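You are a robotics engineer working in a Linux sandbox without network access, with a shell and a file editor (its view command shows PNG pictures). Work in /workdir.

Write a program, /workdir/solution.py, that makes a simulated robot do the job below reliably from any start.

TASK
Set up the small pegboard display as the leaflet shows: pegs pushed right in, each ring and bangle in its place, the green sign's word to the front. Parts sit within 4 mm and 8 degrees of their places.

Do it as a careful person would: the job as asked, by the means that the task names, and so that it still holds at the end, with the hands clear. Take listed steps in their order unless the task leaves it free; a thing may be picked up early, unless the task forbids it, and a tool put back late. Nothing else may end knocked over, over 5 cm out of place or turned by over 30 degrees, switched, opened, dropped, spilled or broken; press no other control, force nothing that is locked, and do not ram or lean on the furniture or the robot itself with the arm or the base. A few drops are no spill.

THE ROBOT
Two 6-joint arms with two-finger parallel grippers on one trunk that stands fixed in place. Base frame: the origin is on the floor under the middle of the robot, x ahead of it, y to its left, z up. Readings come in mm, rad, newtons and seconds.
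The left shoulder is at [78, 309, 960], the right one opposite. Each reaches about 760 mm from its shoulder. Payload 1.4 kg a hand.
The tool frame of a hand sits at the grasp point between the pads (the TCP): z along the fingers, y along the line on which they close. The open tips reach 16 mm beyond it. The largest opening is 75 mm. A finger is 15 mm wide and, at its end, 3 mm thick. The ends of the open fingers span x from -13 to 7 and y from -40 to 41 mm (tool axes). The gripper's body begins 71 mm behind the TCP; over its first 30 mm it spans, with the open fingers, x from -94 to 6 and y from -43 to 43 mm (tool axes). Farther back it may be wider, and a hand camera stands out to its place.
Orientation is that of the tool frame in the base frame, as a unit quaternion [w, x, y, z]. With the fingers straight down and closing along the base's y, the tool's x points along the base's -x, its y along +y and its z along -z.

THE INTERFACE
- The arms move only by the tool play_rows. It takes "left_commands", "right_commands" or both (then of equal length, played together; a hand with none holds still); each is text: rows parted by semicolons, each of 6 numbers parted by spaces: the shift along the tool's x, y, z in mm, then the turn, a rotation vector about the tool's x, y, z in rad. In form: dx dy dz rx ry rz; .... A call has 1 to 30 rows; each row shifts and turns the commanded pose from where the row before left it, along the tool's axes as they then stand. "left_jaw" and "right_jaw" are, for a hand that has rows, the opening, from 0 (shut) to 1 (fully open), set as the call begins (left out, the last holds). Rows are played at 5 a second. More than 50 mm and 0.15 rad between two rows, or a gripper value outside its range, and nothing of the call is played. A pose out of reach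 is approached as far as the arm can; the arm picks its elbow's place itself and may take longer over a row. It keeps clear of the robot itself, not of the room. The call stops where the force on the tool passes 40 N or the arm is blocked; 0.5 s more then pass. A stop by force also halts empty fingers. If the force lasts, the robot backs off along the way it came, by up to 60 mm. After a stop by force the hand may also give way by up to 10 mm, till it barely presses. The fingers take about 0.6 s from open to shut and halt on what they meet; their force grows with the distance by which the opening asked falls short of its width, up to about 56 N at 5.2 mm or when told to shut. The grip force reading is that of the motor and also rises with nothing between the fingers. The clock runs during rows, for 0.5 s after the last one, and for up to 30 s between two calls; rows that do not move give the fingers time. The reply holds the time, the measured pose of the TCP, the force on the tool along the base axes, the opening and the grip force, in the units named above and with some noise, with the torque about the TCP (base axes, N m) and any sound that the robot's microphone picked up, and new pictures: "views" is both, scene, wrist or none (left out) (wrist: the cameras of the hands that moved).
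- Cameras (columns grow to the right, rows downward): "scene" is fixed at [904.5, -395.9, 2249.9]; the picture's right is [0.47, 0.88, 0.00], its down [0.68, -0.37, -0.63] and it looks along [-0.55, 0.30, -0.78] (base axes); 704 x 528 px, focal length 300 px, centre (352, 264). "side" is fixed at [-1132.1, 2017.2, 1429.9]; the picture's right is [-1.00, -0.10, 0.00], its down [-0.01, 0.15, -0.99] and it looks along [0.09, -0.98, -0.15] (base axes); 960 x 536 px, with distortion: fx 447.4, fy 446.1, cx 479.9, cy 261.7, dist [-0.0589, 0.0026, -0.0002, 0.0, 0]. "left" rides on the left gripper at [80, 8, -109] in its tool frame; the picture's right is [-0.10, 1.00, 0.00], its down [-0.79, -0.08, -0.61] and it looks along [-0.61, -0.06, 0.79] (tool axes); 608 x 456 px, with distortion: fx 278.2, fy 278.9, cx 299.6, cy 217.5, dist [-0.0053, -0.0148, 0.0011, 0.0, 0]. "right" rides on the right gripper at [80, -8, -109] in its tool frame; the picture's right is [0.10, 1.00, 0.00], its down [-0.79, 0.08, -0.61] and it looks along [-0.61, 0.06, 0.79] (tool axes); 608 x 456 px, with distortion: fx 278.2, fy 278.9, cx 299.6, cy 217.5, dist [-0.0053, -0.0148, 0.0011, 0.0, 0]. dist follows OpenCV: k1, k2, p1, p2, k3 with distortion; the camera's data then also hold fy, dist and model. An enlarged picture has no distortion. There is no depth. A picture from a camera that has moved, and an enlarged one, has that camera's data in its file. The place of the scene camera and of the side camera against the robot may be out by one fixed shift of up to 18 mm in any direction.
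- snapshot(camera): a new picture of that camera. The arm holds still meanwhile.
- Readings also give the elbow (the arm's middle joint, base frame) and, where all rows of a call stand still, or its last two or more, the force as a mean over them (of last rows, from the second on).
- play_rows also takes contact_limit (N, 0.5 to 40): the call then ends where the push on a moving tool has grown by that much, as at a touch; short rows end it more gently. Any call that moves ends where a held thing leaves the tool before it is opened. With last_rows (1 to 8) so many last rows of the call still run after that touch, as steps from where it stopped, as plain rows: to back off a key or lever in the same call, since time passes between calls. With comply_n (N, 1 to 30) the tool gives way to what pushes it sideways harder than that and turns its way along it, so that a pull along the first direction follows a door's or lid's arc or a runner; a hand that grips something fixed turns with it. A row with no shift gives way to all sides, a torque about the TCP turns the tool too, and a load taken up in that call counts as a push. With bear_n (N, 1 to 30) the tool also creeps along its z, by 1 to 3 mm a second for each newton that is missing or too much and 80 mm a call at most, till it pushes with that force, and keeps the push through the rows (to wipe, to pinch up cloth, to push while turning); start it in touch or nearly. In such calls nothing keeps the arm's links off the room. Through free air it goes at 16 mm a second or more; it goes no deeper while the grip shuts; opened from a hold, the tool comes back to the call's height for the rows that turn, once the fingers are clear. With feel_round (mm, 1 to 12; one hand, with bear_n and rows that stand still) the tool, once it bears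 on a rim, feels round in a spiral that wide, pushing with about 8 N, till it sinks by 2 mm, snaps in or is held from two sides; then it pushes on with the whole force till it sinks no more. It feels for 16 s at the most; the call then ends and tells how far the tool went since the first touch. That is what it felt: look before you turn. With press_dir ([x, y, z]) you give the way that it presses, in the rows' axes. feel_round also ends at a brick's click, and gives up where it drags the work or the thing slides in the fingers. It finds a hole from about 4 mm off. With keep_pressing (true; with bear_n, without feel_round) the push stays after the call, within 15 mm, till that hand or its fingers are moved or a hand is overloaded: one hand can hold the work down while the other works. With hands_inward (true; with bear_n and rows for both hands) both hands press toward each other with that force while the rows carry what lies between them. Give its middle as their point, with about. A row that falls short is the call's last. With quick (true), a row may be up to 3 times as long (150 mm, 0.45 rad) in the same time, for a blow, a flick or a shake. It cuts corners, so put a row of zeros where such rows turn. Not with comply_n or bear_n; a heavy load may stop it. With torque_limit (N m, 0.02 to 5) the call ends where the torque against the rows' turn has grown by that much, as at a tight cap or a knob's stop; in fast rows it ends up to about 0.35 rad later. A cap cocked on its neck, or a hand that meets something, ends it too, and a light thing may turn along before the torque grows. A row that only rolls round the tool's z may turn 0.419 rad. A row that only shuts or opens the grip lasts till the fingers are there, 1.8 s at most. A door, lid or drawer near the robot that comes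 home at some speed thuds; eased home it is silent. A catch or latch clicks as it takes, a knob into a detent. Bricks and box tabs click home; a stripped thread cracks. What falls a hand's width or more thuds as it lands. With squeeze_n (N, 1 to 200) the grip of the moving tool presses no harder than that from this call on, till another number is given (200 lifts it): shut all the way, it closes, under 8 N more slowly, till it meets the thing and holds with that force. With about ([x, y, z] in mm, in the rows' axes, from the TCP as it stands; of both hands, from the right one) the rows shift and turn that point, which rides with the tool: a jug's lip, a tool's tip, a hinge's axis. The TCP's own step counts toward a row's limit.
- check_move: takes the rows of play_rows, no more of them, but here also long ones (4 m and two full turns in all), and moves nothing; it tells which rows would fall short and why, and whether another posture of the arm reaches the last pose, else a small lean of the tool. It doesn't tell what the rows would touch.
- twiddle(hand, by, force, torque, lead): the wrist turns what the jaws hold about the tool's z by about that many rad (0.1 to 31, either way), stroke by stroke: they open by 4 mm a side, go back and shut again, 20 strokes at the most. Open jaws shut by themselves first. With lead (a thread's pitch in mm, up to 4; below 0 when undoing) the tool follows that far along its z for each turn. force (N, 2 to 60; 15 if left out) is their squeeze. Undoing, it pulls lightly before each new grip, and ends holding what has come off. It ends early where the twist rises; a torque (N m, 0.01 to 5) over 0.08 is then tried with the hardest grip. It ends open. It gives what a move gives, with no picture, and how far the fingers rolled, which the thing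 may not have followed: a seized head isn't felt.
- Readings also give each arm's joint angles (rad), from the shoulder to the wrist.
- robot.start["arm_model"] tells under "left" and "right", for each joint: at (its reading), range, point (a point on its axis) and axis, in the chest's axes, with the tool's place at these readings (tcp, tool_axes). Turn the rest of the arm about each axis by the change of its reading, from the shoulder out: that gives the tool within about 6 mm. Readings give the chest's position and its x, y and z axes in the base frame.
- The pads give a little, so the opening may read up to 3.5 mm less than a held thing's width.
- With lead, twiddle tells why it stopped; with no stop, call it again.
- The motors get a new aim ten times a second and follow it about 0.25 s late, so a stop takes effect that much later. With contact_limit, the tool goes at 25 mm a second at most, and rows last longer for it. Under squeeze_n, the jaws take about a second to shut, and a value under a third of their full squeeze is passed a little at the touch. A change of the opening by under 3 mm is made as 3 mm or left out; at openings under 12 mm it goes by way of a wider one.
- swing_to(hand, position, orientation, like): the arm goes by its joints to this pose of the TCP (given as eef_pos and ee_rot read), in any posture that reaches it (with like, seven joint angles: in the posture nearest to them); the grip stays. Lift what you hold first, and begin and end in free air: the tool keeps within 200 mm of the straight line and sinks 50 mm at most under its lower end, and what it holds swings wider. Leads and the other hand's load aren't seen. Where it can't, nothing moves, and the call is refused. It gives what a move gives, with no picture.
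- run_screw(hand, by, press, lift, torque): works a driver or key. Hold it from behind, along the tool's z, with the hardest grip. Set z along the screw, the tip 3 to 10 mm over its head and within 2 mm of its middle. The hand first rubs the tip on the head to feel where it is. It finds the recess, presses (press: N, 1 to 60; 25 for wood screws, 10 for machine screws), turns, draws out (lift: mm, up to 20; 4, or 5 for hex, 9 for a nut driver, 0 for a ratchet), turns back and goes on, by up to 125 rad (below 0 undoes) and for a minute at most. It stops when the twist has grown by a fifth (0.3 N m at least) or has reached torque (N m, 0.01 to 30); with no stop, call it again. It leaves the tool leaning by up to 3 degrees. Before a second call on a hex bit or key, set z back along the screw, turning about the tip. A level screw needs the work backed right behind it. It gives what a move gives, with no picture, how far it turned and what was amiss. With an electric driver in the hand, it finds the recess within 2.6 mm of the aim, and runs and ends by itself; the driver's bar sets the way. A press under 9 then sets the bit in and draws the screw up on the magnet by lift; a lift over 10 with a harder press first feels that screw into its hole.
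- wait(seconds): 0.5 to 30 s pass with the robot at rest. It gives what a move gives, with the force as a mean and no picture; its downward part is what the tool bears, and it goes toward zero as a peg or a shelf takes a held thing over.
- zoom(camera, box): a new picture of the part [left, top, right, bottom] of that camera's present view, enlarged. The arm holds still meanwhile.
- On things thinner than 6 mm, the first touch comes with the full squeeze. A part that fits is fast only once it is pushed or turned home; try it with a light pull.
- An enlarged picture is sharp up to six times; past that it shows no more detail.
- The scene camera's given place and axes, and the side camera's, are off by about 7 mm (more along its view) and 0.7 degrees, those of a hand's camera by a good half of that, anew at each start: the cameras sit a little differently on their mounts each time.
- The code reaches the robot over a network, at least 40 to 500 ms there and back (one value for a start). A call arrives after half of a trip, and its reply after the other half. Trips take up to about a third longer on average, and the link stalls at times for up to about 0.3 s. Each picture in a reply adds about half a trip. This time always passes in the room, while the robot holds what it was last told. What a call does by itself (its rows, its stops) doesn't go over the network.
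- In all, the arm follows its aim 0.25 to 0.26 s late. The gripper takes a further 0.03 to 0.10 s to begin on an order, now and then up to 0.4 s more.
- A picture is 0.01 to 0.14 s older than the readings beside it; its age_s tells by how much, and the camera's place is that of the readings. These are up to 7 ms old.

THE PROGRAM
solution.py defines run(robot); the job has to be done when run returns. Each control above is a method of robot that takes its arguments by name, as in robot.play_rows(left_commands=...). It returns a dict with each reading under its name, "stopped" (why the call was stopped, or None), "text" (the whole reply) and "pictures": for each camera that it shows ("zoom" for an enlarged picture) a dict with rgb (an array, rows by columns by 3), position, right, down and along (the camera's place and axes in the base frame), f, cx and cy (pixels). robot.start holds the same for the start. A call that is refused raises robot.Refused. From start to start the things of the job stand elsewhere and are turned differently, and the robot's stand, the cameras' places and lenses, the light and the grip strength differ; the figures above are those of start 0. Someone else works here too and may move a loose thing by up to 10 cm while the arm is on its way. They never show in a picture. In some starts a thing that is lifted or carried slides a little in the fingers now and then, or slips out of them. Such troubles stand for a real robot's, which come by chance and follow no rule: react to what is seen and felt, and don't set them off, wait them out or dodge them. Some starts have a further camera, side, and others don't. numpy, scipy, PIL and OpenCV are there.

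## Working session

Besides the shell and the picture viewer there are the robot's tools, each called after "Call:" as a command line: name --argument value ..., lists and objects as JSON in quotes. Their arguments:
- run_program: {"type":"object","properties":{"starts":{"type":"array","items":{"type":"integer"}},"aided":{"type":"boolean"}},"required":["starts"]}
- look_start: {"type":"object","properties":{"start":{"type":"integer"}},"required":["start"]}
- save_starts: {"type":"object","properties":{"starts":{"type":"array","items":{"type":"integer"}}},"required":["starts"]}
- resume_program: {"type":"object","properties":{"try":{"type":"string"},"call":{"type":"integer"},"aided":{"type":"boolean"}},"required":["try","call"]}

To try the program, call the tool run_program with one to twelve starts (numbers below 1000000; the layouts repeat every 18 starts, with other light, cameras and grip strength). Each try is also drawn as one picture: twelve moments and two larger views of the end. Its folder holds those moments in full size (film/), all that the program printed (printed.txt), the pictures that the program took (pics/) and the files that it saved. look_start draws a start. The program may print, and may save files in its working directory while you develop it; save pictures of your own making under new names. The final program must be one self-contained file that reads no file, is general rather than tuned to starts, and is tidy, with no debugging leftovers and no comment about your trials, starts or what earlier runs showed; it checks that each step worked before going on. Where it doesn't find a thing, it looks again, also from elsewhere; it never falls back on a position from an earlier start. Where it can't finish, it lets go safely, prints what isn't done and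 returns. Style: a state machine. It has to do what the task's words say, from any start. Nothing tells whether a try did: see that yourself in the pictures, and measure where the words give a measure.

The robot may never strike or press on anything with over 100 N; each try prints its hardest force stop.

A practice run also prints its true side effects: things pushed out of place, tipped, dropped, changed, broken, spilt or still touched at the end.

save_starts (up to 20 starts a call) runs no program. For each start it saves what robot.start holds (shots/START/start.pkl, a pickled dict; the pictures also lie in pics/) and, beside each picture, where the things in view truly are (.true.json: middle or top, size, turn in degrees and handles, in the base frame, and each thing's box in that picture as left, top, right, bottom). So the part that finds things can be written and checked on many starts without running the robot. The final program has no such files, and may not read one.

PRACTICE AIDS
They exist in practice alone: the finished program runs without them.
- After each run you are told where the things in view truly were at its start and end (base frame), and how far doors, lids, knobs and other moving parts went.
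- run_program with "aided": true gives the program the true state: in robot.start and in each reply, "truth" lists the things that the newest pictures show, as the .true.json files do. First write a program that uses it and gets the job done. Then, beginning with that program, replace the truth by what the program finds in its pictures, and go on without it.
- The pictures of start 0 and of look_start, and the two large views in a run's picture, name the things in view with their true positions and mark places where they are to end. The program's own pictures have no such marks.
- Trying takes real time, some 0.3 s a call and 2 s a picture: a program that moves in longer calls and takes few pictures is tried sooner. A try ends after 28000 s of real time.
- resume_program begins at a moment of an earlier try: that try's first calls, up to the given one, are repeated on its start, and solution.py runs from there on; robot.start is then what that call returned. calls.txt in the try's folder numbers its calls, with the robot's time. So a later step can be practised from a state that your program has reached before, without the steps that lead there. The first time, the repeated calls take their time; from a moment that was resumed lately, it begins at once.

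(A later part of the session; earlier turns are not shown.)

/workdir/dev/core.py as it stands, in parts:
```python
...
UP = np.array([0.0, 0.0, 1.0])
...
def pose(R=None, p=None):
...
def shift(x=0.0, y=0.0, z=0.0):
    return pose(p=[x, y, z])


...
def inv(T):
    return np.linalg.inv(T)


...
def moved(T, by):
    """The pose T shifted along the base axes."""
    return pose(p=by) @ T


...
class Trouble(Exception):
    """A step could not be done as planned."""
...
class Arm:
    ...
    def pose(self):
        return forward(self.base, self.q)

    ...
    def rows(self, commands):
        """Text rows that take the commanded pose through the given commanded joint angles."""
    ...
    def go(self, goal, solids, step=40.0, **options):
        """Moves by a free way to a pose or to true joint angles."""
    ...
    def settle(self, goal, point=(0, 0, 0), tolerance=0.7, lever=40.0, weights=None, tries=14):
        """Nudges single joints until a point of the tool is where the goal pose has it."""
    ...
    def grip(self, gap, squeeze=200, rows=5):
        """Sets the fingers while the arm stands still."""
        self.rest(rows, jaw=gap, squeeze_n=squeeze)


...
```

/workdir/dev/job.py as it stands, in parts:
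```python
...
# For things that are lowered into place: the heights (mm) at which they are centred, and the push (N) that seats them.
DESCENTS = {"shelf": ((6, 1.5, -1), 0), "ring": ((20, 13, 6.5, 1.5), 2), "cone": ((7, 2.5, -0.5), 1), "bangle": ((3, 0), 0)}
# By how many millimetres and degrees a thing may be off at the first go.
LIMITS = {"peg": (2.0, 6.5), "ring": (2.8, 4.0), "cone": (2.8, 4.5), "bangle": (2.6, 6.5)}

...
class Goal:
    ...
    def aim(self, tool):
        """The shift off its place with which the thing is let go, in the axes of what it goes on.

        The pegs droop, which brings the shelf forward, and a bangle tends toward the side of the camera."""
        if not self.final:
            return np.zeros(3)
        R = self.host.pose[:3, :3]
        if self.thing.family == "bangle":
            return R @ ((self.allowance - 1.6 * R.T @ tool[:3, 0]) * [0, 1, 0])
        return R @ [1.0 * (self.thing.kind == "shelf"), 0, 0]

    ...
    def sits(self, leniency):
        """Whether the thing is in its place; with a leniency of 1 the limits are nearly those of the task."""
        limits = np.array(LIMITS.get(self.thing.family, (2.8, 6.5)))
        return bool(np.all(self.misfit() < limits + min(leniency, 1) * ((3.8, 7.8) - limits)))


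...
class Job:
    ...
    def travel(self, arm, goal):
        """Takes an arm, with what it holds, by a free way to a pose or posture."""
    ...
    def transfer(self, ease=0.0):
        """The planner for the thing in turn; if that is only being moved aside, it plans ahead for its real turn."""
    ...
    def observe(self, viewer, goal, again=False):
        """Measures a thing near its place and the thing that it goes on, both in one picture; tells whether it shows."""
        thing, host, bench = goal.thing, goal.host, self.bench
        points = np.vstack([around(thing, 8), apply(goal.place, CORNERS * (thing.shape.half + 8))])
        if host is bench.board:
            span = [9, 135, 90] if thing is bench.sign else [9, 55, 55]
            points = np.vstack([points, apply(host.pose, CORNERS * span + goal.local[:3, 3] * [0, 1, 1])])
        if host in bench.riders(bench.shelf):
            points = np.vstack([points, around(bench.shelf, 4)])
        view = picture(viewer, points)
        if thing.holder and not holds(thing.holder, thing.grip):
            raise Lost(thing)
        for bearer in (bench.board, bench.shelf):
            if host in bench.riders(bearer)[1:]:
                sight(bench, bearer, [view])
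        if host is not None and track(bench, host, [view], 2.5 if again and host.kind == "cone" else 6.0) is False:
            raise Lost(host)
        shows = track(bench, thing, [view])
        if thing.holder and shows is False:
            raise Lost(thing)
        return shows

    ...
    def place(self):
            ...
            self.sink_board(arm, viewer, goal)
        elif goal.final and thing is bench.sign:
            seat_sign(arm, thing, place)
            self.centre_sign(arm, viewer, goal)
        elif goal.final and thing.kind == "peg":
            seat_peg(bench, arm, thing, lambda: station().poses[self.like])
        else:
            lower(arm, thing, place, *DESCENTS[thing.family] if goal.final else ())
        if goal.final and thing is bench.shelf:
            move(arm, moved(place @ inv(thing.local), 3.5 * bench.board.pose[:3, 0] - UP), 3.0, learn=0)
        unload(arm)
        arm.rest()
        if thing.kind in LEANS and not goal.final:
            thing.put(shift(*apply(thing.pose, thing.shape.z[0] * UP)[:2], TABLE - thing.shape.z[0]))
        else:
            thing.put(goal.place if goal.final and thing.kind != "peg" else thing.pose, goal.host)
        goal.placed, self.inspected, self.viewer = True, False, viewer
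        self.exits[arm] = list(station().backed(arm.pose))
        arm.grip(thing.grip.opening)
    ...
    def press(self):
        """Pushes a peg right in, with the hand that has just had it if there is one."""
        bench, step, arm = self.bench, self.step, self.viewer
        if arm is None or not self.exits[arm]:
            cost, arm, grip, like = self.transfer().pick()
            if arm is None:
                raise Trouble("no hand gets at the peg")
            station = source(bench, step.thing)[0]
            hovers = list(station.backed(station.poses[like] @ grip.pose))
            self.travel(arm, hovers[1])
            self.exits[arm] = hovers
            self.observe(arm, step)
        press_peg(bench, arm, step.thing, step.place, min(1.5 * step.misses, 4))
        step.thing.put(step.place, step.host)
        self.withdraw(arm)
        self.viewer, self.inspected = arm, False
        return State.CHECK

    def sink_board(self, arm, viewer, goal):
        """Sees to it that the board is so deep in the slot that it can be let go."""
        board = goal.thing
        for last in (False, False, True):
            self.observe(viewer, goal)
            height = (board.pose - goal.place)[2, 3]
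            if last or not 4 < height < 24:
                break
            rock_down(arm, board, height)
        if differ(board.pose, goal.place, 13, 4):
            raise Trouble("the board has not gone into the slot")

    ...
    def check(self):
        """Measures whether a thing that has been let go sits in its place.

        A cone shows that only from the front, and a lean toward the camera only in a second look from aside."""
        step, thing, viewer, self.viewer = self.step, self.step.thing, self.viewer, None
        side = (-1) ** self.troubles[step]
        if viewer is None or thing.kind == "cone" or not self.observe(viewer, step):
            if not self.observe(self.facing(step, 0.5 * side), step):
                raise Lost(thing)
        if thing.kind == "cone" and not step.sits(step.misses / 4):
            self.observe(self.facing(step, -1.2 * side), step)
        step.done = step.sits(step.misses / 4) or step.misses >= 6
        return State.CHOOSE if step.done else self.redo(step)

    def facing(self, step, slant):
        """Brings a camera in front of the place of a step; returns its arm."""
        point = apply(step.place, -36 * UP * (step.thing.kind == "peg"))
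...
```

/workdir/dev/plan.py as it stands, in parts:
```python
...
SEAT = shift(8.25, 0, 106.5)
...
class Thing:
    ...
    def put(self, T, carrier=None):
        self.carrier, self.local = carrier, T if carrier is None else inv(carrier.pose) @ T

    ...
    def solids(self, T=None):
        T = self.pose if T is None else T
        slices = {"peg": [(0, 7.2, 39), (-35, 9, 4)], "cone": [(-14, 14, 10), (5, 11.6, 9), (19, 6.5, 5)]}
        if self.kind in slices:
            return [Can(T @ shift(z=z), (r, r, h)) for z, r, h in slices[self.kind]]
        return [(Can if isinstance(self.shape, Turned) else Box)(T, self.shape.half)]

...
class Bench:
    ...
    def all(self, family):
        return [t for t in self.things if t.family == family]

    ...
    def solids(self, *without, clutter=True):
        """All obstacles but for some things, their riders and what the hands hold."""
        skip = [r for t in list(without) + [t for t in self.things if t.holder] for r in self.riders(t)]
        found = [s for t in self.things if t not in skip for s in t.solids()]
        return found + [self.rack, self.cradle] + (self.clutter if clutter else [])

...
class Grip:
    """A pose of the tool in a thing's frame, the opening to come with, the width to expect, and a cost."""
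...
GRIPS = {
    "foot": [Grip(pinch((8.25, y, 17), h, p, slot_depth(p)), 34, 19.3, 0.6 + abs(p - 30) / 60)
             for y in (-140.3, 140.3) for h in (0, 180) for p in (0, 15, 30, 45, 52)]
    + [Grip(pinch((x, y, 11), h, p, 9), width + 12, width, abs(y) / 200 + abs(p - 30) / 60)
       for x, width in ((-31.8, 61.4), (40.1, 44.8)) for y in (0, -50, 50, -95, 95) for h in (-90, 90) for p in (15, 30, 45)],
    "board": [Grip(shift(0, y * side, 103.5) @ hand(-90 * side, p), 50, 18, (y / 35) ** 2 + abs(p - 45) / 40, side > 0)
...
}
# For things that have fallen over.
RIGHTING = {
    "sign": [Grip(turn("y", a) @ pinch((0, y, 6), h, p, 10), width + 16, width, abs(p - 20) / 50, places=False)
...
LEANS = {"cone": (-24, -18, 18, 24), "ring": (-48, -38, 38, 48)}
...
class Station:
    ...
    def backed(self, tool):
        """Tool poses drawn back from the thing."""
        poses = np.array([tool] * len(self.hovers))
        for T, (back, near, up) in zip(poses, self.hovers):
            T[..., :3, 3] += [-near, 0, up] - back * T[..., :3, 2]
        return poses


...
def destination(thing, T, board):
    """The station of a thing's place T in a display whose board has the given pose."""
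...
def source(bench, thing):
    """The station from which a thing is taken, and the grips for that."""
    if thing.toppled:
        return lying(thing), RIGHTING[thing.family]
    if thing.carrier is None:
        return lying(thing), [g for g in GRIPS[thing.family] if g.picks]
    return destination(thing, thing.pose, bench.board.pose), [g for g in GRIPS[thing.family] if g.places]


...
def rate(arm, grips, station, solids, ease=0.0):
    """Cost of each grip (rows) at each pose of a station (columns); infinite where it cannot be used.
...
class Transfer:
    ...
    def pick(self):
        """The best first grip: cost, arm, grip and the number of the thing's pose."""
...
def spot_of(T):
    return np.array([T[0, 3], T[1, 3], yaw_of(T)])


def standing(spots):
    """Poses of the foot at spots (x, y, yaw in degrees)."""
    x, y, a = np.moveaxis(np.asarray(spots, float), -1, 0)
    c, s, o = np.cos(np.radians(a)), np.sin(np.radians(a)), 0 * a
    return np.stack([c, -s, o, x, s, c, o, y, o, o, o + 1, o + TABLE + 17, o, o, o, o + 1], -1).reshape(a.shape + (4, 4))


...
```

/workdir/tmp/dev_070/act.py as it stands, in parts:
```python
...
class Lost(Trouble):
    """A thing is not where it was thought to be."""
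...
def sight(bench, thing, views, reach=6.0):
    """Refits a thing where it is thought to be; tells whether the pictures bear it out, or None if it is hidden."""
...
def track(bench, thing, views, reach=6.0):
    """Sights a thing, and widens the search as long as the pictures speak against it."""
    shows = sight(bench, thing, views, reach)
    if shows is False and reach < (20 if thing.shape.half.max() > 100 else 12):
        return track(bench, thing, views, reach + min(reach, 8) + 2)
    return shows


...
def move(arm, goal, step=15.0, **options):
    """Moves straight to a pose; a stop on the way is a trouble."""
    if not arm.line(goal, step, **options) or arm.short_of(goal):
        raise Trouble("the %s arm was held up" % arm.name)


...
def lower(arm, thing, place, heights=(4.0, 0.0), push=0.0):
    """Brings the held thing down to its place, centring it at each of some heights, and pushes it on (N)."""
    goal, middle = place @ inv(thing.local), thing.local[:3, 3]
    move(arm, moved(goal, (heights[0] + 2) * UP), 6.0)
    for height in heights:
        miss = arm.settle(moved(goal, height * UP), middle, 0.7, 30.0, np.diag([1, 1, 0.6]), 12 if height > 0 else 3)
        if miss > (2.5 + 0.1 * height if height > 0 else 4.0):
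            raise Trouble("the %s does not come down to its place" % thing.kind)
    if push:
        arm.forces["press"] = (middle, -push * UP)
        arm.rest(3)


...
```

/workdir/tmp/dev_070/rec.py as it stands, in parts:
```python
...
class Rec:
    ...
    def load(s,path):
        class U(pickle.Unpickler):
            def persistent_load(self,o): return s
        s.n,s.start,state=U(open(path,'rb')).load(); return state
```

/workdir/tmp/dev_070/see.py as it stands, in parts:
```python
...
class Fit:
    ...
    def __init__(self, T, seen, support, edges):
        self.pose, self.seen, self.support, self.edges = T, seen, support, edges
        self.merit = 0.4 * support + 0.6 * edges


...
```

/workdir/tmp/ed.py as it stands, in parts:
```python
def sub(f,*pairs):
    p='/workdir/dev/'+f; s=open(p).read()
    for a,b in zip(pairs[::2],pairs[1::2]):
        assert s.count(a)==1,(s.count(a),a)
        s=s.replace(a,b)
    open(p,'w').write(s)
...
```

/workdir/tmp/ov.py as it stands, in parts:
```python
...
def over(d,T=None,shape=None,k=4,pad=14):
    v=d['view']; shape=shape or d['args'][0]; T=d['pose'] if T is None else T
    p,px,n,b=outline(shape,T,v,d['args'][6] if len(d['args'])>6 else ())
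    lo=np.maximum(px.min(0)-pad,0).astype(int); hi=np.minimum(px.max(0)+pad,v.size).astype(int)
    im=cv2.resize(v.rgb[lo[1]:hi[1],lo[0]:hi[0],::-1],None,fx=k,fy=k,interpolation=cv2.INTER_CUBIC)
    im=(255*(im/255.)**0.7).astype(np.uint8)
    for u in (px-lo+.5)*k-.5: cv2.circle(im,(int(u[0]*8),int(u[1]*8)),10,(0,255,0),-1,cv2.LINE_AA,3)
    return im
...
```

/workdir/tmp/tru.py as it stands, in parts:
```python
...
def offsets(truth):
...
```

View /workdir/tmp/m.png

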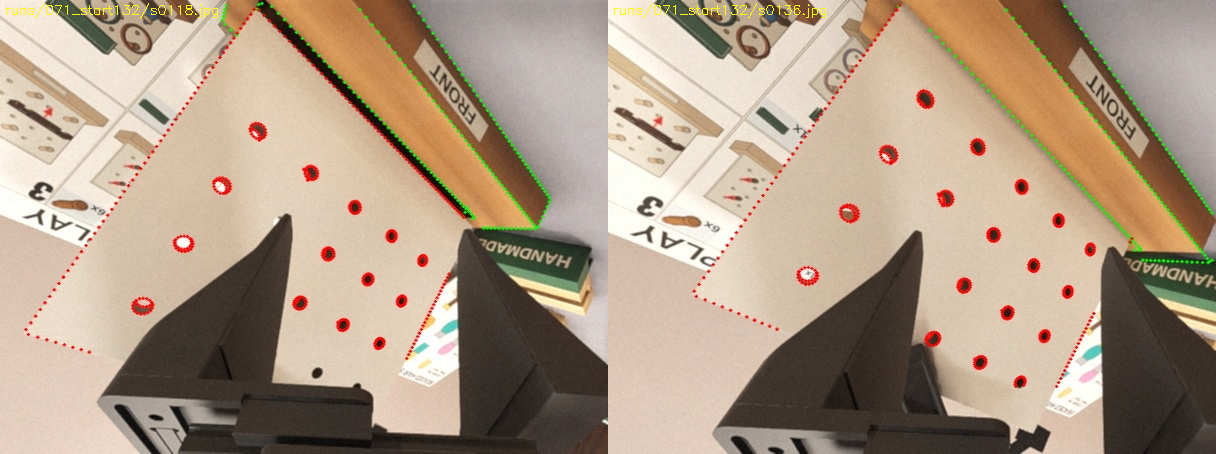

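```bash
cd /workdir; sed -n '/^class Arm/,$p' dev/core.py
```

```text
class Arm:
    """One arm. Poses given to it and taken from it are true ones: readings plus the calibrated errors."""

    def __init__(self, robot, name):
        self.robot, self.name = robot, name
        self.sign = 1 if name == "left" else -1
        self.base = self.stand = shift(60.0, 300.0 * self.sign, round(robot.start["chest position"][2]))
        self.offset, self.play, self.flex = np.zeros(6), np.zeros(6), np.zeros(6)
        self.bias, self.way = np.zeros(6), np.zeros(6)
        self.other, self.read, self.grey = None, None, np.zeros(3)
        self.load, self.forces, self.routes, self.synchronous = np.zeros((0, 4)), {}, 0, True
        self.update(robot.start)
        self.command = forward(self.stand, self.read)
        picture = robot.start["pictures"][name]
        self.mount = inv(self.command) @ camera_pose(picture)

    def update(self, reply):
        q = np.array(reply[self.name + "_joint angles"])[JOINTS]
        if self.name == "left":
            q = q * [-1, 1, 1, 1, -1, -1] + [0, 0, 0, 0, np.pi, 0]
        w, x, y, z = reply[self.name + "_ee_rot"]
        T = forward(self.stand, q)
        miss = np.r_[reply[self.name + "_eef_pos"] - T[:3, 3],
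                     log(Rotation.from_quat([x, y, z, w]).as_matrix() @ T[:3, :3].T)]
        weight = np.array([10, 10, 10, 1500, 1500, 1500.0])
        rows = np.vstack([jacobian(self.stand, q) * weight[:, None], np.eye(6) * 2500])
        q = q + np.linalg.lstsq(rows, np.r_[miss * weight, np.zeros(6)], rcond=None)[0]
        if self.read is not None:
            self.way = np.clip(self.way + (q - self.read) / 0.003, -1, 1)
        self.read = q
        self.gap = reply[self.name + "_finger_gap"]
        self.force = np.array(reply.get(self.name + "_mean force", reply[self.name + "_force"]))

    def effort(self, q):
        """Joint torques (N m) for the forces that the tool is to exert: (point of the tool, force) by name."""
        points, axes, T = chain(self.base, q)
        torque = np.zeros(np.shape(q))
        for point, force in self.forces.values():
            torque += (np.cross((T[..., :3, :3] @ point + T[..., :3, 3])[..., None, :] - points, force) * axes).sum(-1)
        return torque / 1000

    def strain(self, q, way, effort=None):
        """The side of its backlash that each joint lies on, and the torque on it."""
        torque = gravity(self.base, q) - (self.effort(q) if effort is None else effort)
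        return np.clip(torque / [0.1, 0.1, 0.1, 0.03, 0.03, 0.03] - way, -1, 1), torque

    def error(self, q, way, effort=None):
        side, torque = self.strain(q, way, effort)
        return self.offset + self.play * side + self.flex * torque

    def aim(self, read):
        """The command under which the joints stay at these readings."""
        return read + self.bias + self.effort(read) / STIFFNESS

    @property
    def lag(self):
        """How far the command lies beyond what holds the joints where they are."""
        return inverse(self.stand, self.command) - self.aim(self.read)

    @property
    def q(self):
        return self.read + self.error(self.read, self.way)

    @property
    def pose(self):
        return forward(self.base, self.q)

    def to_read(self, q, way=0.0):
        return q - self.error(q, way)

    def solve(self, T):
        return inverse(self.base, T)

    def room(self, q):
        """How far true joint angles q are from the limits, which hold for the readings."""
        return slack(self.to_read(q))

    def clearances(self, q, solids, gap=None, load=None):
        """Distances (mm) of the arm and what it holds from the table, the trunk, its own shoulder and each solid."""
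        balls = hand_balls(self.gap if gap is None else gap)
        centres, radii = arm_balls(self.base, q, np.vstack([balls, self.load if load is None else load]))
        table, others = (centres[..., 2] - radii).min(-1) - TABLE + 3, distances(centres, radii, solids)
        centres, radii = arm_balls(self.stand, self.to_read(q), balls)
        own = np.linalg.norm(centres[..., 10:, None, :] - centres[..., None, :2, :], axis=-1) - radii[10:, None] - radii[:2]
        robot = [table, least_distance(centres[..., 4:, :], radii[4:] + 14 * (radii[4:] > 35), TRUNK), own.min((-1, -2))]
        return np.concatenate([np.stack(robot, -1), others], -1)

    def clearance(self, q, solids, gap=None, load=None):
        return self.clearances(q, solids, gap, load).min(-1)

    def apart(self, q, gap=None, load=None, other=None):
        """Least distance from the other arm."""
        load = self.load if load is None else load
        mine, r = arm_balls(self.base, q, np.vstack([hand_balls(self.gap if gap is None else gap), load]))
        o = self.other
        theirs, s = arm_balls(o.base, o.q if other is None else other, np.vstack([hand_balls(o.gap), o.load]))
        square = (mine ** 2).sum(-1)[..., None] + (theirs ** 2).sum(-1) - 2 * mine @ theirs.T
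        return (np.sqrt(np.maximum(square, 0)) - r[:, None] - s).min((-1, -2))

    def route(self, goal, solids, margin=18.0, upright=None):
        """A free way through joint space to the goal, as a list of corners."""
        start = self.q

        def free(q):
            return np.c_[self.clearances(q, solids), self.apart(q) - 15]

        ends = np.array([start, goal])
        near = free(ends) - 2
        if upright is not None:
            least_upright = min(0.9, (forward(self.base, ends)[:, 2, :3] @ upright).min() - 0.05)

        def advance(a, b):
            """The farthest free point on the straight way from a to b."""
            line = np.linspace(a, b, int(np.abs(b - a).max() / 0.025) + 2)
            for first in range(1, len(line), 24):
                q = line[first:first + 24]
                need = np.minimum(margin, (near + 60 * np.abs(q[:, None] - ends).max(-1, keepdims=True)).min(1))
                barred = np.any(free(q) < need, 1)
                if upright is not None:
                    barred |= forward(self.base, q)[:, 2, :3] @ upright < least_upright
                if barred.any():
                    return line[max(first + barred.argmax() - 3, 0)]
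            return b

        def grow(tree, aim):
            way = min(tree, key=lambda w: np.linalg.norm((w[-1] - aim) * SWEEP))
            tree.append(way + [advance(way[-1], aim)])
            return tree[-1]

        def shortened(way):
            """Leaves out the corners that are not needed."""
            if len(way) < 3:
                return way
            k = next(k for k in range(len(way) - 1, 0, -1) if k == 1 or advance(way[0], way[k]) is way[k])
            return way[:1] + shortened(way[k:])

        if advance(start, goal) is goal:
            return [goal]
        random = np.random.default_rng(self.routes)
        trees, self.routes = [[[start]], [[goal]]], self.routes + 1
        for spread in np.geomspace(0.15, 1.0, 24):
            vias = start + (goal - start) * random.uniform(0, 1, (60, 1)) + random.normal(0, spread, (60, 6))
            shifted = np.tile(forward(self.base, ends), (30, 1, 1))
            shifted[:, :3, 3] += random.normal((-50, 0, 120), 150, (60, 3)) * (spread + 0.15)
            vias = random.permutation(np.vstack([vias, self.solve(shifted)]))
            vias = vias[(self.room(vias) > 0.05) & (free(vias).min(1) > margin + 2)]
            for k, via in enumerate(vias[:30]):
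                out = grow(trees[k % 2], via)
                back = grow(trees[1 - k % 2], out[-1])
                if back[-1] is out[-1]:
                    way = (out + back[-2::-1])[::1 - 2 * (k % 2)]
                    halves = [q for a, b in zip(way, way[1:]) for q in (a, (a + b) / 2)]
                    return shortened(halves + [goal])[1:]
            margin = max(margin - 0.5, 10.0)
        raise Trouble("no free way for the %s arm" % self.name)

    def rows(self, commands):
        """Text rows that take the commanded pose through the given commanded joint angles."""
        text, self.played = [], [self.command]
        for T in forward(self.stand, np.clip(commands, LOW + 0.004, HIGH - 0.004)):
            step = inv(self.command) @ T
            row = np.r_[step[:3, 3].round(3), log(step[:3, :3]).round(6)]
            self.command = self.command @ pose(rot(row[3:]), row[:3])
            self.played.append(self.command)
            text.append(" ".join("%.6f" % v for v in row))
        return "; ".join(text)

    def spaced(self, commands, step, start=None):
        """Commanded joint angles, evenly spaced so that no row is longer than the step."""
        path = [inverse(self.stand, self.command) if start is None else start]
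        for q in commands:
            path += list(np.linspace(path[-1], q, int(np.abs(q - path[-1]).max() / 0.01) + 2)[1:])
        path = np.array(path)
        T = forward(self.stand, path)
        travel = np.linalg.norm(np.diff(T[:, :3, 3], axis=0), axis=1) / step
        swing = np.linalg.norm(np.diff(T[:, :3, :3], axis=0), axis=(1, 2)) / np.sqrt(2) / 0.12
        length = np.r_[0, np.cumsum(np.maximum(np.maximum(travel, swing), np.abs(np.diff(path, axis=0)).max(1) / 0.15))]
        n = max(1, int(np.ceil(length[-1])))
        ticks = np.arange(1, n + 1, dtype=float)
        if n > 2:
            ticks = np.r_[0.4, ticks[:-1], n - 0.5, n - 0.15, n]
        return np.stack([np.interp(ticks * length[-1] / n, length, path[:, j]) for j in range(6)], -1)

    def primed(self, commands, step):
        """Like spaced, but the first command, which takes up the slack of the joints, gets rows of its own."""
        return np.vstack([self.spaced(commands[:1], 20.0), self.spaced(commands, step, commands[0])])

    def send(self, commands, **options):
        """Plays commanded joint angles; tells whether all of them ran."""
        if "jaw" in options:
            options[self.name + "_jaw"] = float(np.clip(options.pop("jaw") / 75.0, 0, 1))
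        for first in range(0, len(commands), 30):
            options[self.name + "_commands"] = self.rows(commands[first:first + 30])
            try:
                reply = self.robot.play_rows(**options)
            except self.robot.Refused as refusal:
                self.command = self.played[0]
                raise Trouble("the %s arm refuses: %s" % (self.name, refusal))
            if not self.take(reply):
                return False
        return True

    def take(self, reply):
        self.update(reply)
        self.other.update(reply)
        self.reply = reply
        if reply["stopped"] or "reach" in reply["text"]:
            self.command, self.synchronous = forward(self.stand, self.read), False
            return False
        return True

    def synchronise(self):
        """After a stop the robot's commanded pose is known only roughly; this sets it to the one that is noted."""
        x, y, z, w = Rotation.from_matrix(self.command[:3, :3]).as_quat()
        try:
            reply = self.robot.swing_to(hand=self.name, position=self.command[:3, 3].tolist(), orientation=[w, x, y, z],
                                        like=self.reply[self.name + "_joint angles"])
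        except self.robot.Refused:
            return
        self.synchronous = self.take(reply)

    def lead(self, path):
        """Commands for the start and the end of each step of a path: each joint is led in the way that it goes."""
        way, last, commands = self.way.copy(), self.q, []
        for q in path:
            way = np.clip(way + (q - last) / 0.003, -1, 1)
            commands += [self.aim(self.to_read(end, way)) + BAND * way for end in (last, q)]
            last = q
        return commands, way

    def follow(self, path, step=35.0, learn=0.5, **options):
        """Moves through true joint angles; tells whether it got to the end without a stop."""
        dense = [self.q]
        for q in path:
            dense += list(np.linspace(dense[-1], q, int(np.abs(q - dense[-1]).max() / 0.03) + 2)[1:])
        commands, way = self.lead(dense[1:])
        before = self.read
        if not self.send(self.primed(commands, step), **options):
            return False
        sure = (np.abs(way) == 1) & (np.abs(self.read - before) > 0.01)
        self.bias += np.where(sure, learn * (self.lag - BAND * way), 0)
        self.way = np.where(sure, way, self.way)
        return True

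    def line(self, goal, step=20.0, **options):
        """Moves the tool straight to a pose."""
        path = self.solve(np.array(between(self.pose, goal, 8.0, 0.05)))
        if self.room(path).min() < min(-0.02, self.room(self.q) - 0.02):
            raise Trouble("the %s arm does not reach" % self.name)
        return self.follow(path, step, **options)

    def go(self, goal, solids, step=40.0, **options):
        """Moves by a free way to a pose or to true joint angles."""
        goal = self.solve(goal) if np.ndim(goal) == 2 else np.asarray(goal, float)
        if self.room(goal) < -0.02:
            raise Trouble("the %s arm does not reach" % self.name)
        self.escape(solids)
        if not self.follow(self.route(goal, solids, **options), step) or self.short_of(forward(self.base, goal)):
            raise Trouble("the %s arm was held up on its way" % self.name)
        if not self.synchronous and self.clearance(self.q, solids) > 15:
            self.synchronise()

    def short_of(self, goal):
        return np.linalg.norm(self.pose[:3, 3] - goal[:3, 3]) > 28

    def escape(self, solids):
        """Steps straight away from what the arm is touching or nearly touching."""
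        for _ in range(4):
            T = self.pose
            ways = unit(np.array([UP, -T[:3, 2], UP - T[:3, 2], (-1, 0, 0), (-1, 0, 1), (0, 1, 1), (0, -1, 1), (1, 0, 1)]))
            q = self.solve(np.array([[moved(T, d * way) for d in (0, 5, 10, 16)] for way in ways]))
            free = np.minimum(self.clearance(q, solids), 12) - 100 * (self.room(q) < min(0, self.room(self.q)) - 0.01)
            k = int(free.sum(1).argmax())
            if free[k, 0] > 3 or free[k, -1] < free[k, 0] + 2 or not self.line(moved(T, 16 * ways[k]), 8.0):
                return

    def rest(self, rows=0, **options):
        """Takes the lead off all joints, so that friction holds the arm where it is, and waits for some rows."""
        return self.send(list(self.spaced([self.aim(self.read)], 10.0)) + [self.aim(self.read)] * rows, **options)

    def settle(self, goal, point=(0, 0, 0), tolerance=0.7, lever=40.0, weights=None, tries=14):
        """Nudges single joints until a point of the tool is where the goal pose has it."""
        scale = np.diag([1, 1, 1, lever, lever, lever])
        if weights is not None:
            scale[:3, :3] = weights
        extra, misses = np.full(6, -0.002), []
        for _ in range(tries):
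            T = self.pose
            here = apply(T, point)
            miss = scale @ np.r_[apply(goal, point) - here, log(goal[:3, :3] @ T[:3, :3].T)]
            misses.append(np.linalg.norm(miss))
            if misses[-1] < tolerance or (len(misses) > 4 and min(misses[-4:]) > max(0.8 * misses[-5], 2.0)):
                break
            rows = scale @ jacobian(self.base, self.q, here)
            choices = []
            for mask in SUBSETS:
                step = np.zeros(6)
                step[mask] = np.linalg.lstsq(rows[:, mask], miss, rcond=None)[0]
                noise = (0.0012 * np.linalg.norm(rows[:, mask])) ** 2
                choices.append((np.sum((miss - rows @ step) ** 2) + 0.5 * noise + 1e3 * step @ step, step))
            step = min(choices, key=lambda c: c[0])[1]
            way, before = np.sign(step), self.read
            backlash = self.error(before, np.where(way == 0, self.way, way)) - self.error(before, self.way)
            commands = [self.aim(before + part - backlash) + way * (BAND + extra) for part in (0, step)]
            if not self.send(self.primed(commands, 10.0)):
                return np.inf
            went = (self.read - before) * way
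            short = np.abs(step - backlash) - went
            extra += np.where(way != 0, np.clip(np.where(went < 0.0005, 0.002, 0.5 * short), -0.002, 0.003), 0)
            self.bias += np.where((way != 0) & (went > 0.001), 0.25 * (self.lag - BAND * way), 0)
        else:
            T = self.pose
            miss = scale @ np.r_[apply(goal, point) - apply(T, point), log(goal[:3, :3] @ T[:3, :3].T)]
        return np.linalg.norm(miss)

    def grip(self, gap, squeeze=200, rows=5):
        """Sets the fingers while the arm stands still."""
        self.rest(rows, jaw=gap, squeeze_n=squeeze)


SUBSETS = [np.array([bool(n >> j & 1) for j in range(6)]) for n in range(1, 64)]


def camera_pose(picture):
    axes = np.array([picture["right"], picture["down"], picture["along"]]).T
    return pose(Rotation.from_matrix(axes).as_matrix(), picture["position"])
```

```bash
cd /workdir; export OMP_NUM_THREADS=1 OPENBLAS_NUM_THREADS=1; cat dev/rec.py; cat tmp/lg.py; cat > tmp/st.py <<'E'
"readings and commands in a range of calls"
import sys,pickle,numpy as np
np.set_printoptions(precision=1,suppress=True,linewidth=200)
L=pickle.load(open('/workdir/runs/%s/log.pkl'%sys.argv[1],'rb'))
last={}
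for e in L:
    if int(sys.argv[2])<=e['n']<=int(sys.argv[3]):
        k=e.get('k') or e.get('kw') or {}
        for a in('left','right'):
            if a+'_commands' in k:
                r=e['r']; rows=np.array([[float(v) for v in x.split()] for x in k[a+'_commands'].split(';')])
                q=np.array(r[a+'_joint angles'])
                print(e['n'],a[0],len(rows),'cmd',rows.sum(0)[:3],(rows.sum(0)[3:]*1000),'pos',np.array(r[a+'_eef_pos']),'dq',((q-last.get(a,q))*1000).round().astype(int),'F',np.array(r[a+'_force']).round().astype(int))
                last[a]=q
print(q.round(2).tolist())
E
python tmp/st.py 071_start130 858 866;  python tmp/st.py 071_start130 1035 1057
```

```text
"development only: logs calls and saves state"
import pickle, time, io, numpy as np
np.set_printoptions(precision=2,suppress=True,linewidth=200)
class Rec:
    def __init__(s,robot):
        s.robot=robot; s.start=robot.start; s.Refused=robot.Refused; s.log=[]; s.n=0; s.truth=robot.start.get('truth')
    def __getattr__(s,name):
        if name.startswith('__'): raise AttributeError(name)
        f=getattr(s.robot,name)
        def g(**kw):
            s.n+=1; r=f(**kw)
            if r.get('truth'): s.truth=r['truth']
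            s.log.append(dict(n=s.n,name=name,kw=kw,r={k:v for k,v in r.items() if k!='pictures'}))
            return r
        return g
    def save(s): pickle.dump(s.log,open('log.pkl','wb'))
    def mark(s,tag,state):
        class P(pickle.Pickler):
            def persistent_id(self,o): return 'robot' if o is s else None
        with open('mark_%s.pkl'%tag,'wb') as f: P(f).dump((s.n,s.start,state))
        print('MARK',tag,s.n)
    def load(s,path):
        class U(pickle.Unpickler):
            def persistent_load(self,o): return s
        s.n,s.start,state=U(open(path,'rb')).load(); return state
"offline access to a run: job state at a mark and arm poses at calls"
import sys; sys.path.insert(0,'/workdir/dev')
from dbg import *
import os
def at(run,call):
    f='/workdir/runs/'+run
    m=max(int(x[:-4]) for x in os.listdir(f+'/marks') if int(x[:-4])<=call)
    j,state,E,start=unmark(f,m); return j,state,E,m
def replay(run,c0,c1):
    j,state,E,m=at(run,c0)
    for e in pickle.load(open('/workdir/runs/%s/log.pkl'%run,'rb')):
        if m<e['n']<=c1:
            if 'left_eef_pos' in e['r']:
                for a in j.arms: a.update(e['r'])
            if e['n']>=c0: yield e,j

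def sighting(path):
    d=pickle.load(open(path,'rb')); v=d['view']; v.rgb=cv2.imdecode(v.rgb,1); v.open=v.free(); return d
def views_of(run):
    f='/workdir/runs/'+run; log=pickle.load(open(f+'/log.pkl','rb')); pics=sorted(glob.glob(f+'/pics/*.json'),key=lambda p:int(os.path.basename(p).split('_')[0]))
    shots=[e for e in log if e['name'] in('zoom','snapshot')]; out={}
    for e,p in zip(shots,pics[-len(shots):]):
        for e2,j in replay(run,e['n']-1,e['n']): pass
        d=json.load(open(p)); d['rgb']=cv2.imread(p[:-4]+'png')[...,::-1]
        out[e['n']]=View(next(a for a in j.arms if a.name==e['kw']['camera']),d),j
    return out
858 r 3 cmd [-6.2 -2.7 -4.2] [11.2 -5.1 -8.4] pos [373.7 206.2 790.9] dq [0 0 0 0 0 0 0] F [ 0 -1 -1]
860 r 7 cmd [11.9 -1.3 13. ] [-21.1  -2.2  24.3] pos [373.8 209.4 780.3] dq [ -3  30   0  -9 -26 -17  12] F [-6 -8  2]
861 r 2 cmd [6.8 0.7 0.4] [ 14.7  30.5 -12. ] pos [371.6 207.6 776.6] dq [ 3  5  0 -4 12  3 -5] F [-5 -7  1]
862 r 2 cmd [-4.  -0.6  0.8] [ -5.8 -17.4   2. ] pos [373.1 208.4 777. ] dq [-3  3  0 -7  2 -3  0] F [-4 -6  2]
863 r 2 cmd [-2.5 -0.5 -3.5] [12.9  4.3 -2. ] pos [374.3 209.4 779. ] dq [ 2 -1  0 -3  0  7  0] F [ 2  3 -1]
864 r 2 cmd [ 0.9 -0.2 -0.3] [ 6.1  3.2 -0.6] pos [374.2 209.5 779.1] dq [ 1  0  0 -2  3  5  0] F [1 1 0]
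865 r 2 cmd [ 1.  -0.2 -0. ] [ 6.   4.5 -0.5] pos [375.8 208.4 779.1] dq [ 0  0  0  0  2 11  0] F [1 1 0]
866 r 3 cmd [-8.2 -0.  -0.9] [ -5.  -16.7  -2.9] pos [376.5 209.9 780.6] dq [ 0  1  0 -7  2 -2  0] F [-3 -4  1]
[0.98, 1.01, 0.0, 1.27, 0.1, 1.39, -0.18]
1035 l 2 cmd [ 5.1  0.4 -0.8] [-24.5  10.3  -6.4] pos [485.9  25.1 897.9] dq [0 0 0 0 0 0 0] F [ 3 -5 -1]
1036 l 2 cmd [-16.3  -0.7  12.5] [ 19.  -13.3  19.2] pos [486.6  23.2 896.6] dq [  2   3   0   2 -14  -2   0] F [ 1 -1  2]
1037 l 2 cmd [-1.1 -3.5  1.8] [14.  14.4 13.2] pos [484.7  25.4 890.7] dq [ 0  6  0 10 -2  2  0] F [0 0 2]
1038 l 2 cmd [ 5.9  3.5 -5.3] [-21.2   6.1 -21. ] pos [484.8  25.4 888.9] dq [  0  -2   0  14 -19   1  -1] F [ 6 -8 -1]
1039 l 2 cmd [ 5.3  0.3 -4.8] [-12.2   5.1  -6.8] pos [484.3  24.7 889.6] dq [4 2 0 2 0 9 1] F [ 3 -2  0]
1040 l 2 cmd [-5.9 -1.5  4. ] [14.4  5.  13.2] pos [484.1  25.9 890.4] dq [ 0  0  0 -2  4  7 -1] F [ 0  0 -1]
1041 l 2 cmd [-1.6  1.8  0.3] [ -7.1 -12.5  -4.9] pos [484.6  24.8 890.9] dq [ 0  0  0 -3  0 -2  0] F [-4  8 -1]
1042 l 2 cmd [ 1.1 -1.   0.2] [ 2.6 13.   1.2] pos [485.1  25.3 891.7] dq [-2  0  0  0  0  2  0] F [ 0 -1  0]
1043 l 2 cmd [-1.4  0.4  0.8] [ -2.3 -12.8  -2.4] pos [485.1  25.8 890.2] dq [-2 -2  0  5 -7 -2  0] F [ 0 -2 -1]
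1044 l 2 cmd [ 6.1  1.1 -5.5] [-14.1  -1.9 -15.2] pos [485.2  25.7 890.7] dq [2 0 0 0 0 0 1] F [ 1  0 -1]
1045 l 2 cmd [-5.5 -1.9  5. ] [17.4 -2.1 16.7] pos [485.6  25.5 891.6] dq [-2  2  0 -7  8 -1 -1] F [-2  2 -1]
1046 l 2 cmd [-0.6 -0.7  0.5] [ 4.7 -4.9  5.6] pos [485.5  26.8 892. ] dq [-2 -2  0 -2  9 -2 -2] F [ 2 -5  0]
1047 l 2 cmd [0.1 1.8 0.2] [-7.4 -9.7 -7.4] pos [485.4  25.4 891.6] dq [ 2  2  0 -3  0 -7  2] F [-1  3  0]
1048 l 2 cmd [-8.7 -2.4  8.4] [17.1  3.6 16.2] pos [485.8  24.2 888.1] dq [  0   8   0   0 -12   0   0] F [0 0 2]
1049 l 2 cmd [ 0.7 -1.   0.7] [  3.3  15.  -12.4] pos [484.7  24.8 883.5] dq [ 2 11  0  0  2  2  8] F [0 1 1]
1050 l 2 cmd [ 7.9  2.8 -7.6] [-19.2  -4.7 -14.2] pos [484.8  24.7 884. ] dq [ 0 -2  0  0 -4  0  4] F [-1  1 -2]
1051 l 2 cmd [-3.2 -1.   2.9] [ 7.8 12.5  6.7] pos [485.1  24.6 883.5] dq [ 0  0  0  3 -7  1  0] F [ 1 -2  1]
1052 l 2 cmd [ 4.6 -0.9 -4.2] [-1.5  3.  -2.1] pos [485.1  25.7 882.8] dq [-2 -2  0  4  2  0  0] F [ 2 -2  0]
1053 l 2 cmd [-3.   2.4  0.7] [-12.1 -26.2   0.5] pos [484.8  24.6 881.9] dq [ 2 -1  0  5 -9 -3 -9] F [ 4 -7 -1]
1054 l 2 cmd [ 3.6 -2.6 -0.3] [7.7 8.9 4.4] pos [484.9  26.9 882.6] dq [-4 -6  0  8 -1  0 -3] F [ 2 -4 -1]
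1055 l 2 cmd [-1.7  1.9 -1.6] [ -9.1 -17.   -7.6] pos [484.1  26.6 881.9] dq [ 0 -1  0  0  3 -9  1] F [ 1 -2 -3]
1056 l 2 cmd [-0.8 -1.3  3.4] [12.8 20.   8.6] pos [484.2  27.  882.3] dq [ 0  0  0  0  2  2 -1] F [-1  2 -1]
1057 l 3 cmd [-4.6 -4.2  3. ] [ 11.4 -11.1  13.7] pos [484.1  27.1 882.2] dq [ 0  0  0  2 -2  0  0] F [ 1 -2 -1]
[0.87, 0.86, 0.0, 1.31, 0.84, 2.34, -1.71]
```

```bash
cd /workdir; export OMP_NUM_THREADS=1 OPENBLAS_NUM_THREADS=1; cat > tmp/rg.py <<'E'
"true pose of rings and cones on the shelf, in the board's frame, whenever it changes"
import sys,pickle; sys.path.insert(0,'/workdir/tmp')
from tru import *
last={}
states={}
for l in open('/workdir/runs/%s/log.txt'%sys.argv[1]):
    w=l.split()
    if len(w)>2 and w[1].isupper() and w[1] in('PLACE','CHECK','PICK','INSPECT','PRESS','RECOVER'): states[int(w[0][1:-1])]=w[1]+' '+w[2]
keep={}
for e in pickle.load(open('/workdir/runs/%s/log.pkl'%sys.argv[1],'rb')):
    tr=e['r'].get('truth') or []
    for t in tr:
        if t['name'] in('display foot','small pegboard'): keep[t['name']]=t
    if len(keep)<2: continue
    for t in tr:
        if any(k in t['name'] for k in sys.argv[2].split(',')):
            for n,k,d in offsets(list(keep.values())+[t]):
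                if n==t['name']:
                    v=np.r_[d,t.get('tilt',0)]; key=(n,k)
                    if key not in last or np.abs(v-last[key]).max()>1.6:
                        last[key]=v; s=states[max(c for c in states if c<e['n'])]
                        print(e['n'],s,n[-4:],k,v)
E
python tmp/rg.py 071_start134 "band,cone"; echo; python tmp/rg.py 071_start132 "band,cone"
```

```text
918 PLACE cone cone 0 [-0.9 -0.2  3.5  3. ]
924 PLACE cone cone 0 [-0.  -0.7 -0.5  3. ]
925 PLACE cone cone 0 [-0.4  0.7 -2.5  3. ]
958 PLACE cone cone 1 [-3.8  2.5  3.5  3. ]
961 PLACE cone cone 1 [ 0.  -0.8  4.5  3. ]
964 PLACE cone cone 1 [1.  1.  5.5 3. ]
965 PLACE cone cone 1 [ 0.9 -1.3  3.5  3. ]
966 PLACE cone cone 1 [1.  1.  3.5 3. ]
968 PLACE cone cone 1 [1.  1.  1.5 3. ]
972 PLACE cone cone 1 [ 0.1  1.5 -2.5  3. ]
975 PLACE cone cone 1 [ 1.4 -0.4 -2.5  3. ]
1063 PLACE ring ring 0 [ 0.3 -4.3 13.5 10. ]
1064 PLACE ring ring 0 [ 0.3 -4.3  9.5 10. ]
1065 PLACE ring ring 0 [ 0.8 -3.4  7.5 10. ]
1067 PLACE ring ring 0 [ 0.3 -4.3  5.5 10. ]
1068 PLACE ring ring 0 [ 0.8 -3.4  3.5 10. ]
1069 PLACE ring cone 0 [ 0.4 -2.1 -1.5  3. ]
1072 PLACE ring ring 0 [-1.5 -3.3 -2.5  9. ]
1155 PLACE ring ring 1 [ 0.  -0.8 13.5  1. ]
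1157 PLACE ring ring 1 [ 1.3 -2.6 12.5  1. ]
1159 PLACE ring ring 1 [ 0.9 -1.3 10.5  1. ]
1160 PLACE ring ring 1 [ 1.3 -2.6  8.5  1. ]
1161 PLACE ring ring 1 [ 1.8 -1.7  4.5  1. ]
1163 PLACE ring ring 1 [ 2.2 -3.1  2.5  1. ]
1164 PLACE ring ring 1 [ 1.4 -0.4 -1.5  1. ]
1216 PICK ring ring 1 [ 0.1  1.5 -2.5  1. ]
1216 PICK ring cone 1 [ 0.1  1.5 -2.5  3. ]
1241 PLACE ring ring 1 [-1.2  1.1 11.5  2. ]
1245 PLACE ring ring 1 [-2.1  1.6  6.5  1. ]
1246 PLACE ring cone 0 [-1.4 -1.1 -2.5  3. ]
1246 PLACE ring ring 1 [-1.7  0.2  1.5  1. ]
1248 PLACE ring ring 1 [-3.5  1.2 -1.5  1. ]
1248 PLACE ring cone 1 [-3.5  1.2 -2.5  3. ]

742 PLACE cone cone 0 [-2.6  1.9  9.5  3. ]
743 PLACE cone cone 0 [-1.3  2.5 11.5  3. ]
745 PLACE cone cone 0 [-2.9  1.   9.5  3. ]
746 PLACE cone cone 0 [-1.   0.3  7.5  3. ]
747 PLACE cone cone 0 [-1.3 -0.6  4.5  3. ]
751 PLACE cone cone 0 [-1.   0.3  2.5  3. ]
752 PLACE cone cone 0 [-1.3 -0.6  0.5  3. ]
754 PLACE cone cone 0 [-0.1 -0.  -2.5  3. ]
758 PLACE cone cone 0 [-0.7 -1.9 -2.5  3. ]
759 PLACE cone cone 0 [ 2.1  0.3 -2.5  3. ]
788 PLACE cone cone 1 [-2.4  0.9  5.5  3. ]
789 PLACE cone cone 1 [-1.4  0.5  7.5  3. ]
792 PLACE cone cone 1 [-1.7 -0.4  4.5  3. ]
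797 PLACE cone cone 1 [-2.7 -0.1  1.5  3. ]
798 PLACE cone cone 1 [0.2 2.1 2.5 3. ]
799 PLACE cone cone 1 [-2.4  0.9  1.5  3. ]
800 PLACE cone cone 1 [-1.4  0.5 -1.5  3. ]
856 PLACE ring ring 0 [ 0.9 -0.3 12.5  5. ]
858 PLACE ring ring 0 [0.3 0.9 5.5 5. ]
861 PLACE ring ring 0 [-0.7  1.3 -0.5  4. ]
864 PLACE ring cone 0 [-1.   0.3 -2.5  4. ]
864 PLACE ring ring 0 [-2.   0.6 -2.5  4. ]
898 PLACE ring ring 1 [-2.7 -0.1 14.5  5. ]
908 PLACE ring ring 1 [-2.7 -0.1 12.5  6. ]
909 PLACE ring ring 1 [-2.7 -0.1  8.5  5. ]
921 PLACE ring ring 1 [-3.  -1.   4.5  5. ]
922 PLACE ring ring 1 [-4.3 -1.7  1.5  5. ]
924 PLACE ring ring 1 [-3.  -1.   3.5  5. ]
926 PLACE ring ring 1 [-2.7 -0.1  1.5  5. ]
929 PLACE ring ring 1 [-2.7 -0.1  3.5  5. ]
931 PLACE ring ring 1 [-3.  -1.   0.5  5. ]
935 PLACE ring ring 1 [-2.4  0.9 -0.5  5. ]
936 PLACE ring ring 1 [-2.1 -1.4  0.5  5. ]
937 PLACE ring cone 1 [-1.1 -1.7 -2.5  4. ]
937 PLACE ring ring 1 [-2.1 -1.4 -3.5  5. ]
```

```bash
cd /workdir/tmp; cat > e1.py <<'E'
from ed import *
sub('see.py','self.merit = 0.4 * support + 0.6 * edges','self.merit = max(0.4 * support + 0.6 * edges, 0.75 * support)')
sub('act.py','''        miss = arm.settle(moved(goal, height * UP), middle, 0.7, 30.0, np.diag([1, 1, 0.6]), 12 if height > 0 else 3)
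        if miss > (2.5 + 0.1 * height if height > 0 else 4.0):
            raise''','''        limit, tries = (2.5 + 0.1 * height, 10) if height > 0 else (4.0, 3)
        if all(arm.settle(moved(goal, height * UP), middle, 0.8, 30.0, np.diag([1, 1, 0.6]), tries) > limit for _ in range(2)):
            raise''')
sub('plan.py','''# For things that have fallen over.
''','''# The finger tips just in front of a peg's head.
PRESSING = [Grip(shift(z=-14) @ g.pose, g.opening, 0, g.cost) for g in GRIPS["peg"] if g.places]
# For things that have fallen over.
''','''    return destination(thing, thing.pose, bench.board.pose), [g for g in GRIPS[thing.family] if g.places]
''','''    # The pads level a shelf that droops.
    T = pose(bench.board.pose[:3, :3], thing.pose[:3, 3] + UP) if thing.kind == "shelf" else thing.pose
    return destination(thing, T, bench.board.pose), [g for g in GRIPS[thing.family] if g.places]
''')
sub('job.py','''"ring": ((20, 13, 6.5, 1.5), 2)''','''"ring": ((19, 9, 1.5), 2)''',
'''# By how many millimetres and degrees''','''# The pegs droop, which brings what stands on them forward; so it is nudged toward the board (mm) before it is let go.
NUDGES = {"shelf": 3.5, "cone": 2.0}
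# By how many millimetres and degrees''',
'"ring": (2.8, 4.0), "cone": (2.8, 4.5)','"ring": (2.8, 5.5), "cone": (3.2, 4.5)',
'''
        The pegs droop, which brings the shelf forward, and a bangle tends toward the side of the camera."""''','''

        A bangle tends toward the side of the camera."""'''[1:],
'''        if host is not None and track(bench, host, [view], 2.5 if again and host.kind == "cone" else 6.0) is False:
            raise Lost(host)
''','''        # From above, and past the ring in the hand, a cone shows only that it is there, not how it stands.
        topped = thing.kind == "ring" and thing.holder and host is not None
        if host is not None and not (topped and again):
            local = host.local
            if track(bench, host, [view]) is False:
                raise Lost(host)
            host.local = local if topped else host.local
''','''                sight(bench, bearer, [view])
''','''                track(bench, bearer, [view])
''',
'''        if goal.final and thing is bench.shelf:
            move(arm, moved(place @ inv(thing.local), 3.5 * bench.board.pose[:3, 0] - UP), 3.0, learn=0)
''','''        if goal.final and thing.kind in NUDGES:
            move(arm, moved(place @ inv(thing.local), NUDGES[thing.kind] * bench.board.pose[:3, 0] - UP), 3.0, learn=0)
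''',
'''            cost, arm, grip, like = self.transfer().pick()
            if arm is None:
                raise Trouble("no hand gets at the peg")
            station = source(bench, step.thing)[0]
            hovers = list(station.backed(station.poses[like] @ grip.pose))
            self.travel(arm, hovers[1])
''','''            station = step.station(bench.board.pose)
            costs = np.array([rate(arm, PRESSING, station, bench.solids(step.thing), 0.7) for arm in self.arms])
            if np.isinf(costs.min()):
                raise Trouble("no hand gets at the peg")
            side, way, like = np.unravel_index(costs.argmin(), costs.shape)
            arm, hovers = self.arms[side], list(station.backed(station.poses[like] @ PRESSING[way].pose))
            self.travel(arm, hovers[1])
            arm.grip(PRESSING[way].opening, rows=2)
''',
'''        board = goal.thing
        for last in (False, False, True):
            self.observe(viewer, goal)
''','''        board, foot = goal.thing, goal.host
        for last in (False, False, True):
            if (board.pose - goal.place)[2, 3] < 20:
                # A board that is in the slot has drawn the foot along.
                foot.put(standing(spot_of(board.pose @ inv(SEAT))))
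            self.observe(viewer, goal)
''',
'''        A cone shows that only from the front, and a lean toward the camera only in a second look from aside."""''',
'''        Cones and rings show that only from the front, and a lean toward the camera only in a second look from aside."""''',
'''        if viewer is None or thing.kind == "cone" or not self.observe(viewer, step):''','''        if viewer is None or thing.kind in LEANS or not self.observe(viewer, step):''',
'''        if thing.kind == "cone" and not step.sits(step.misses / 4):''','''        if thing.kind in LEANS and not step.sits(step.misses / 4):''',
'''        step.done = step.sits(step.misses / 4) or step.misses >= 6
''','''        step.done = step.sits(step.misses / 4) or step.misses >= 6
        if thing.kind == "cone" and step.sits(1) and step.done:
            # The recess tells better than the picture how the cone stands in it.
            thing.put(step.place @ shift(1.0), step.host)
''')
E
python e1.py; cd ..; grep -n "thing.kind in LEANS" dev/job.py; sed -n '/def aim(self, tool)/,/def misfit/p' dev/job.py; grep -n "def shift" -A3 dev/core.py; grep -n "def moved" -A5 dev/core.py
```

```text
482:        if thing.kind in LEANS and not goal.final:
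555:        if viewer is None or thing.kind in LEANS or not self.observe(viewer, step):
558:        if thing.kind in LEANS and not step.sits(step.misses / 4):
    def aim(self, tool):
        """The shift off its place with which the thing is let go, in the axes of what it goes on.

        A bangle tends toward the side of the camera."""
        if not self.final:
            return np.zeros(3)
        R = self.host.pose[:3, :3]
        if self.thing.family == "bangle":
            return R @ ((self.allowance - 1.6 * R.T @ tool[:3, 0]) * [0, 1, 0])
        return R @ [1.0 * (self.thing.kind == "shelf"), 0, 0]

    def misfit(self):
22:def shift(x=0.0, y=0.0, z=0.0):
23-    return pose(p=[x, y, z])
24-
25-
46:def moved(T, by):
47-    """The pose T shifted along the base axes."""
48-    return pose(p=by) @ T
49-
50-
51-def unit(v):
```

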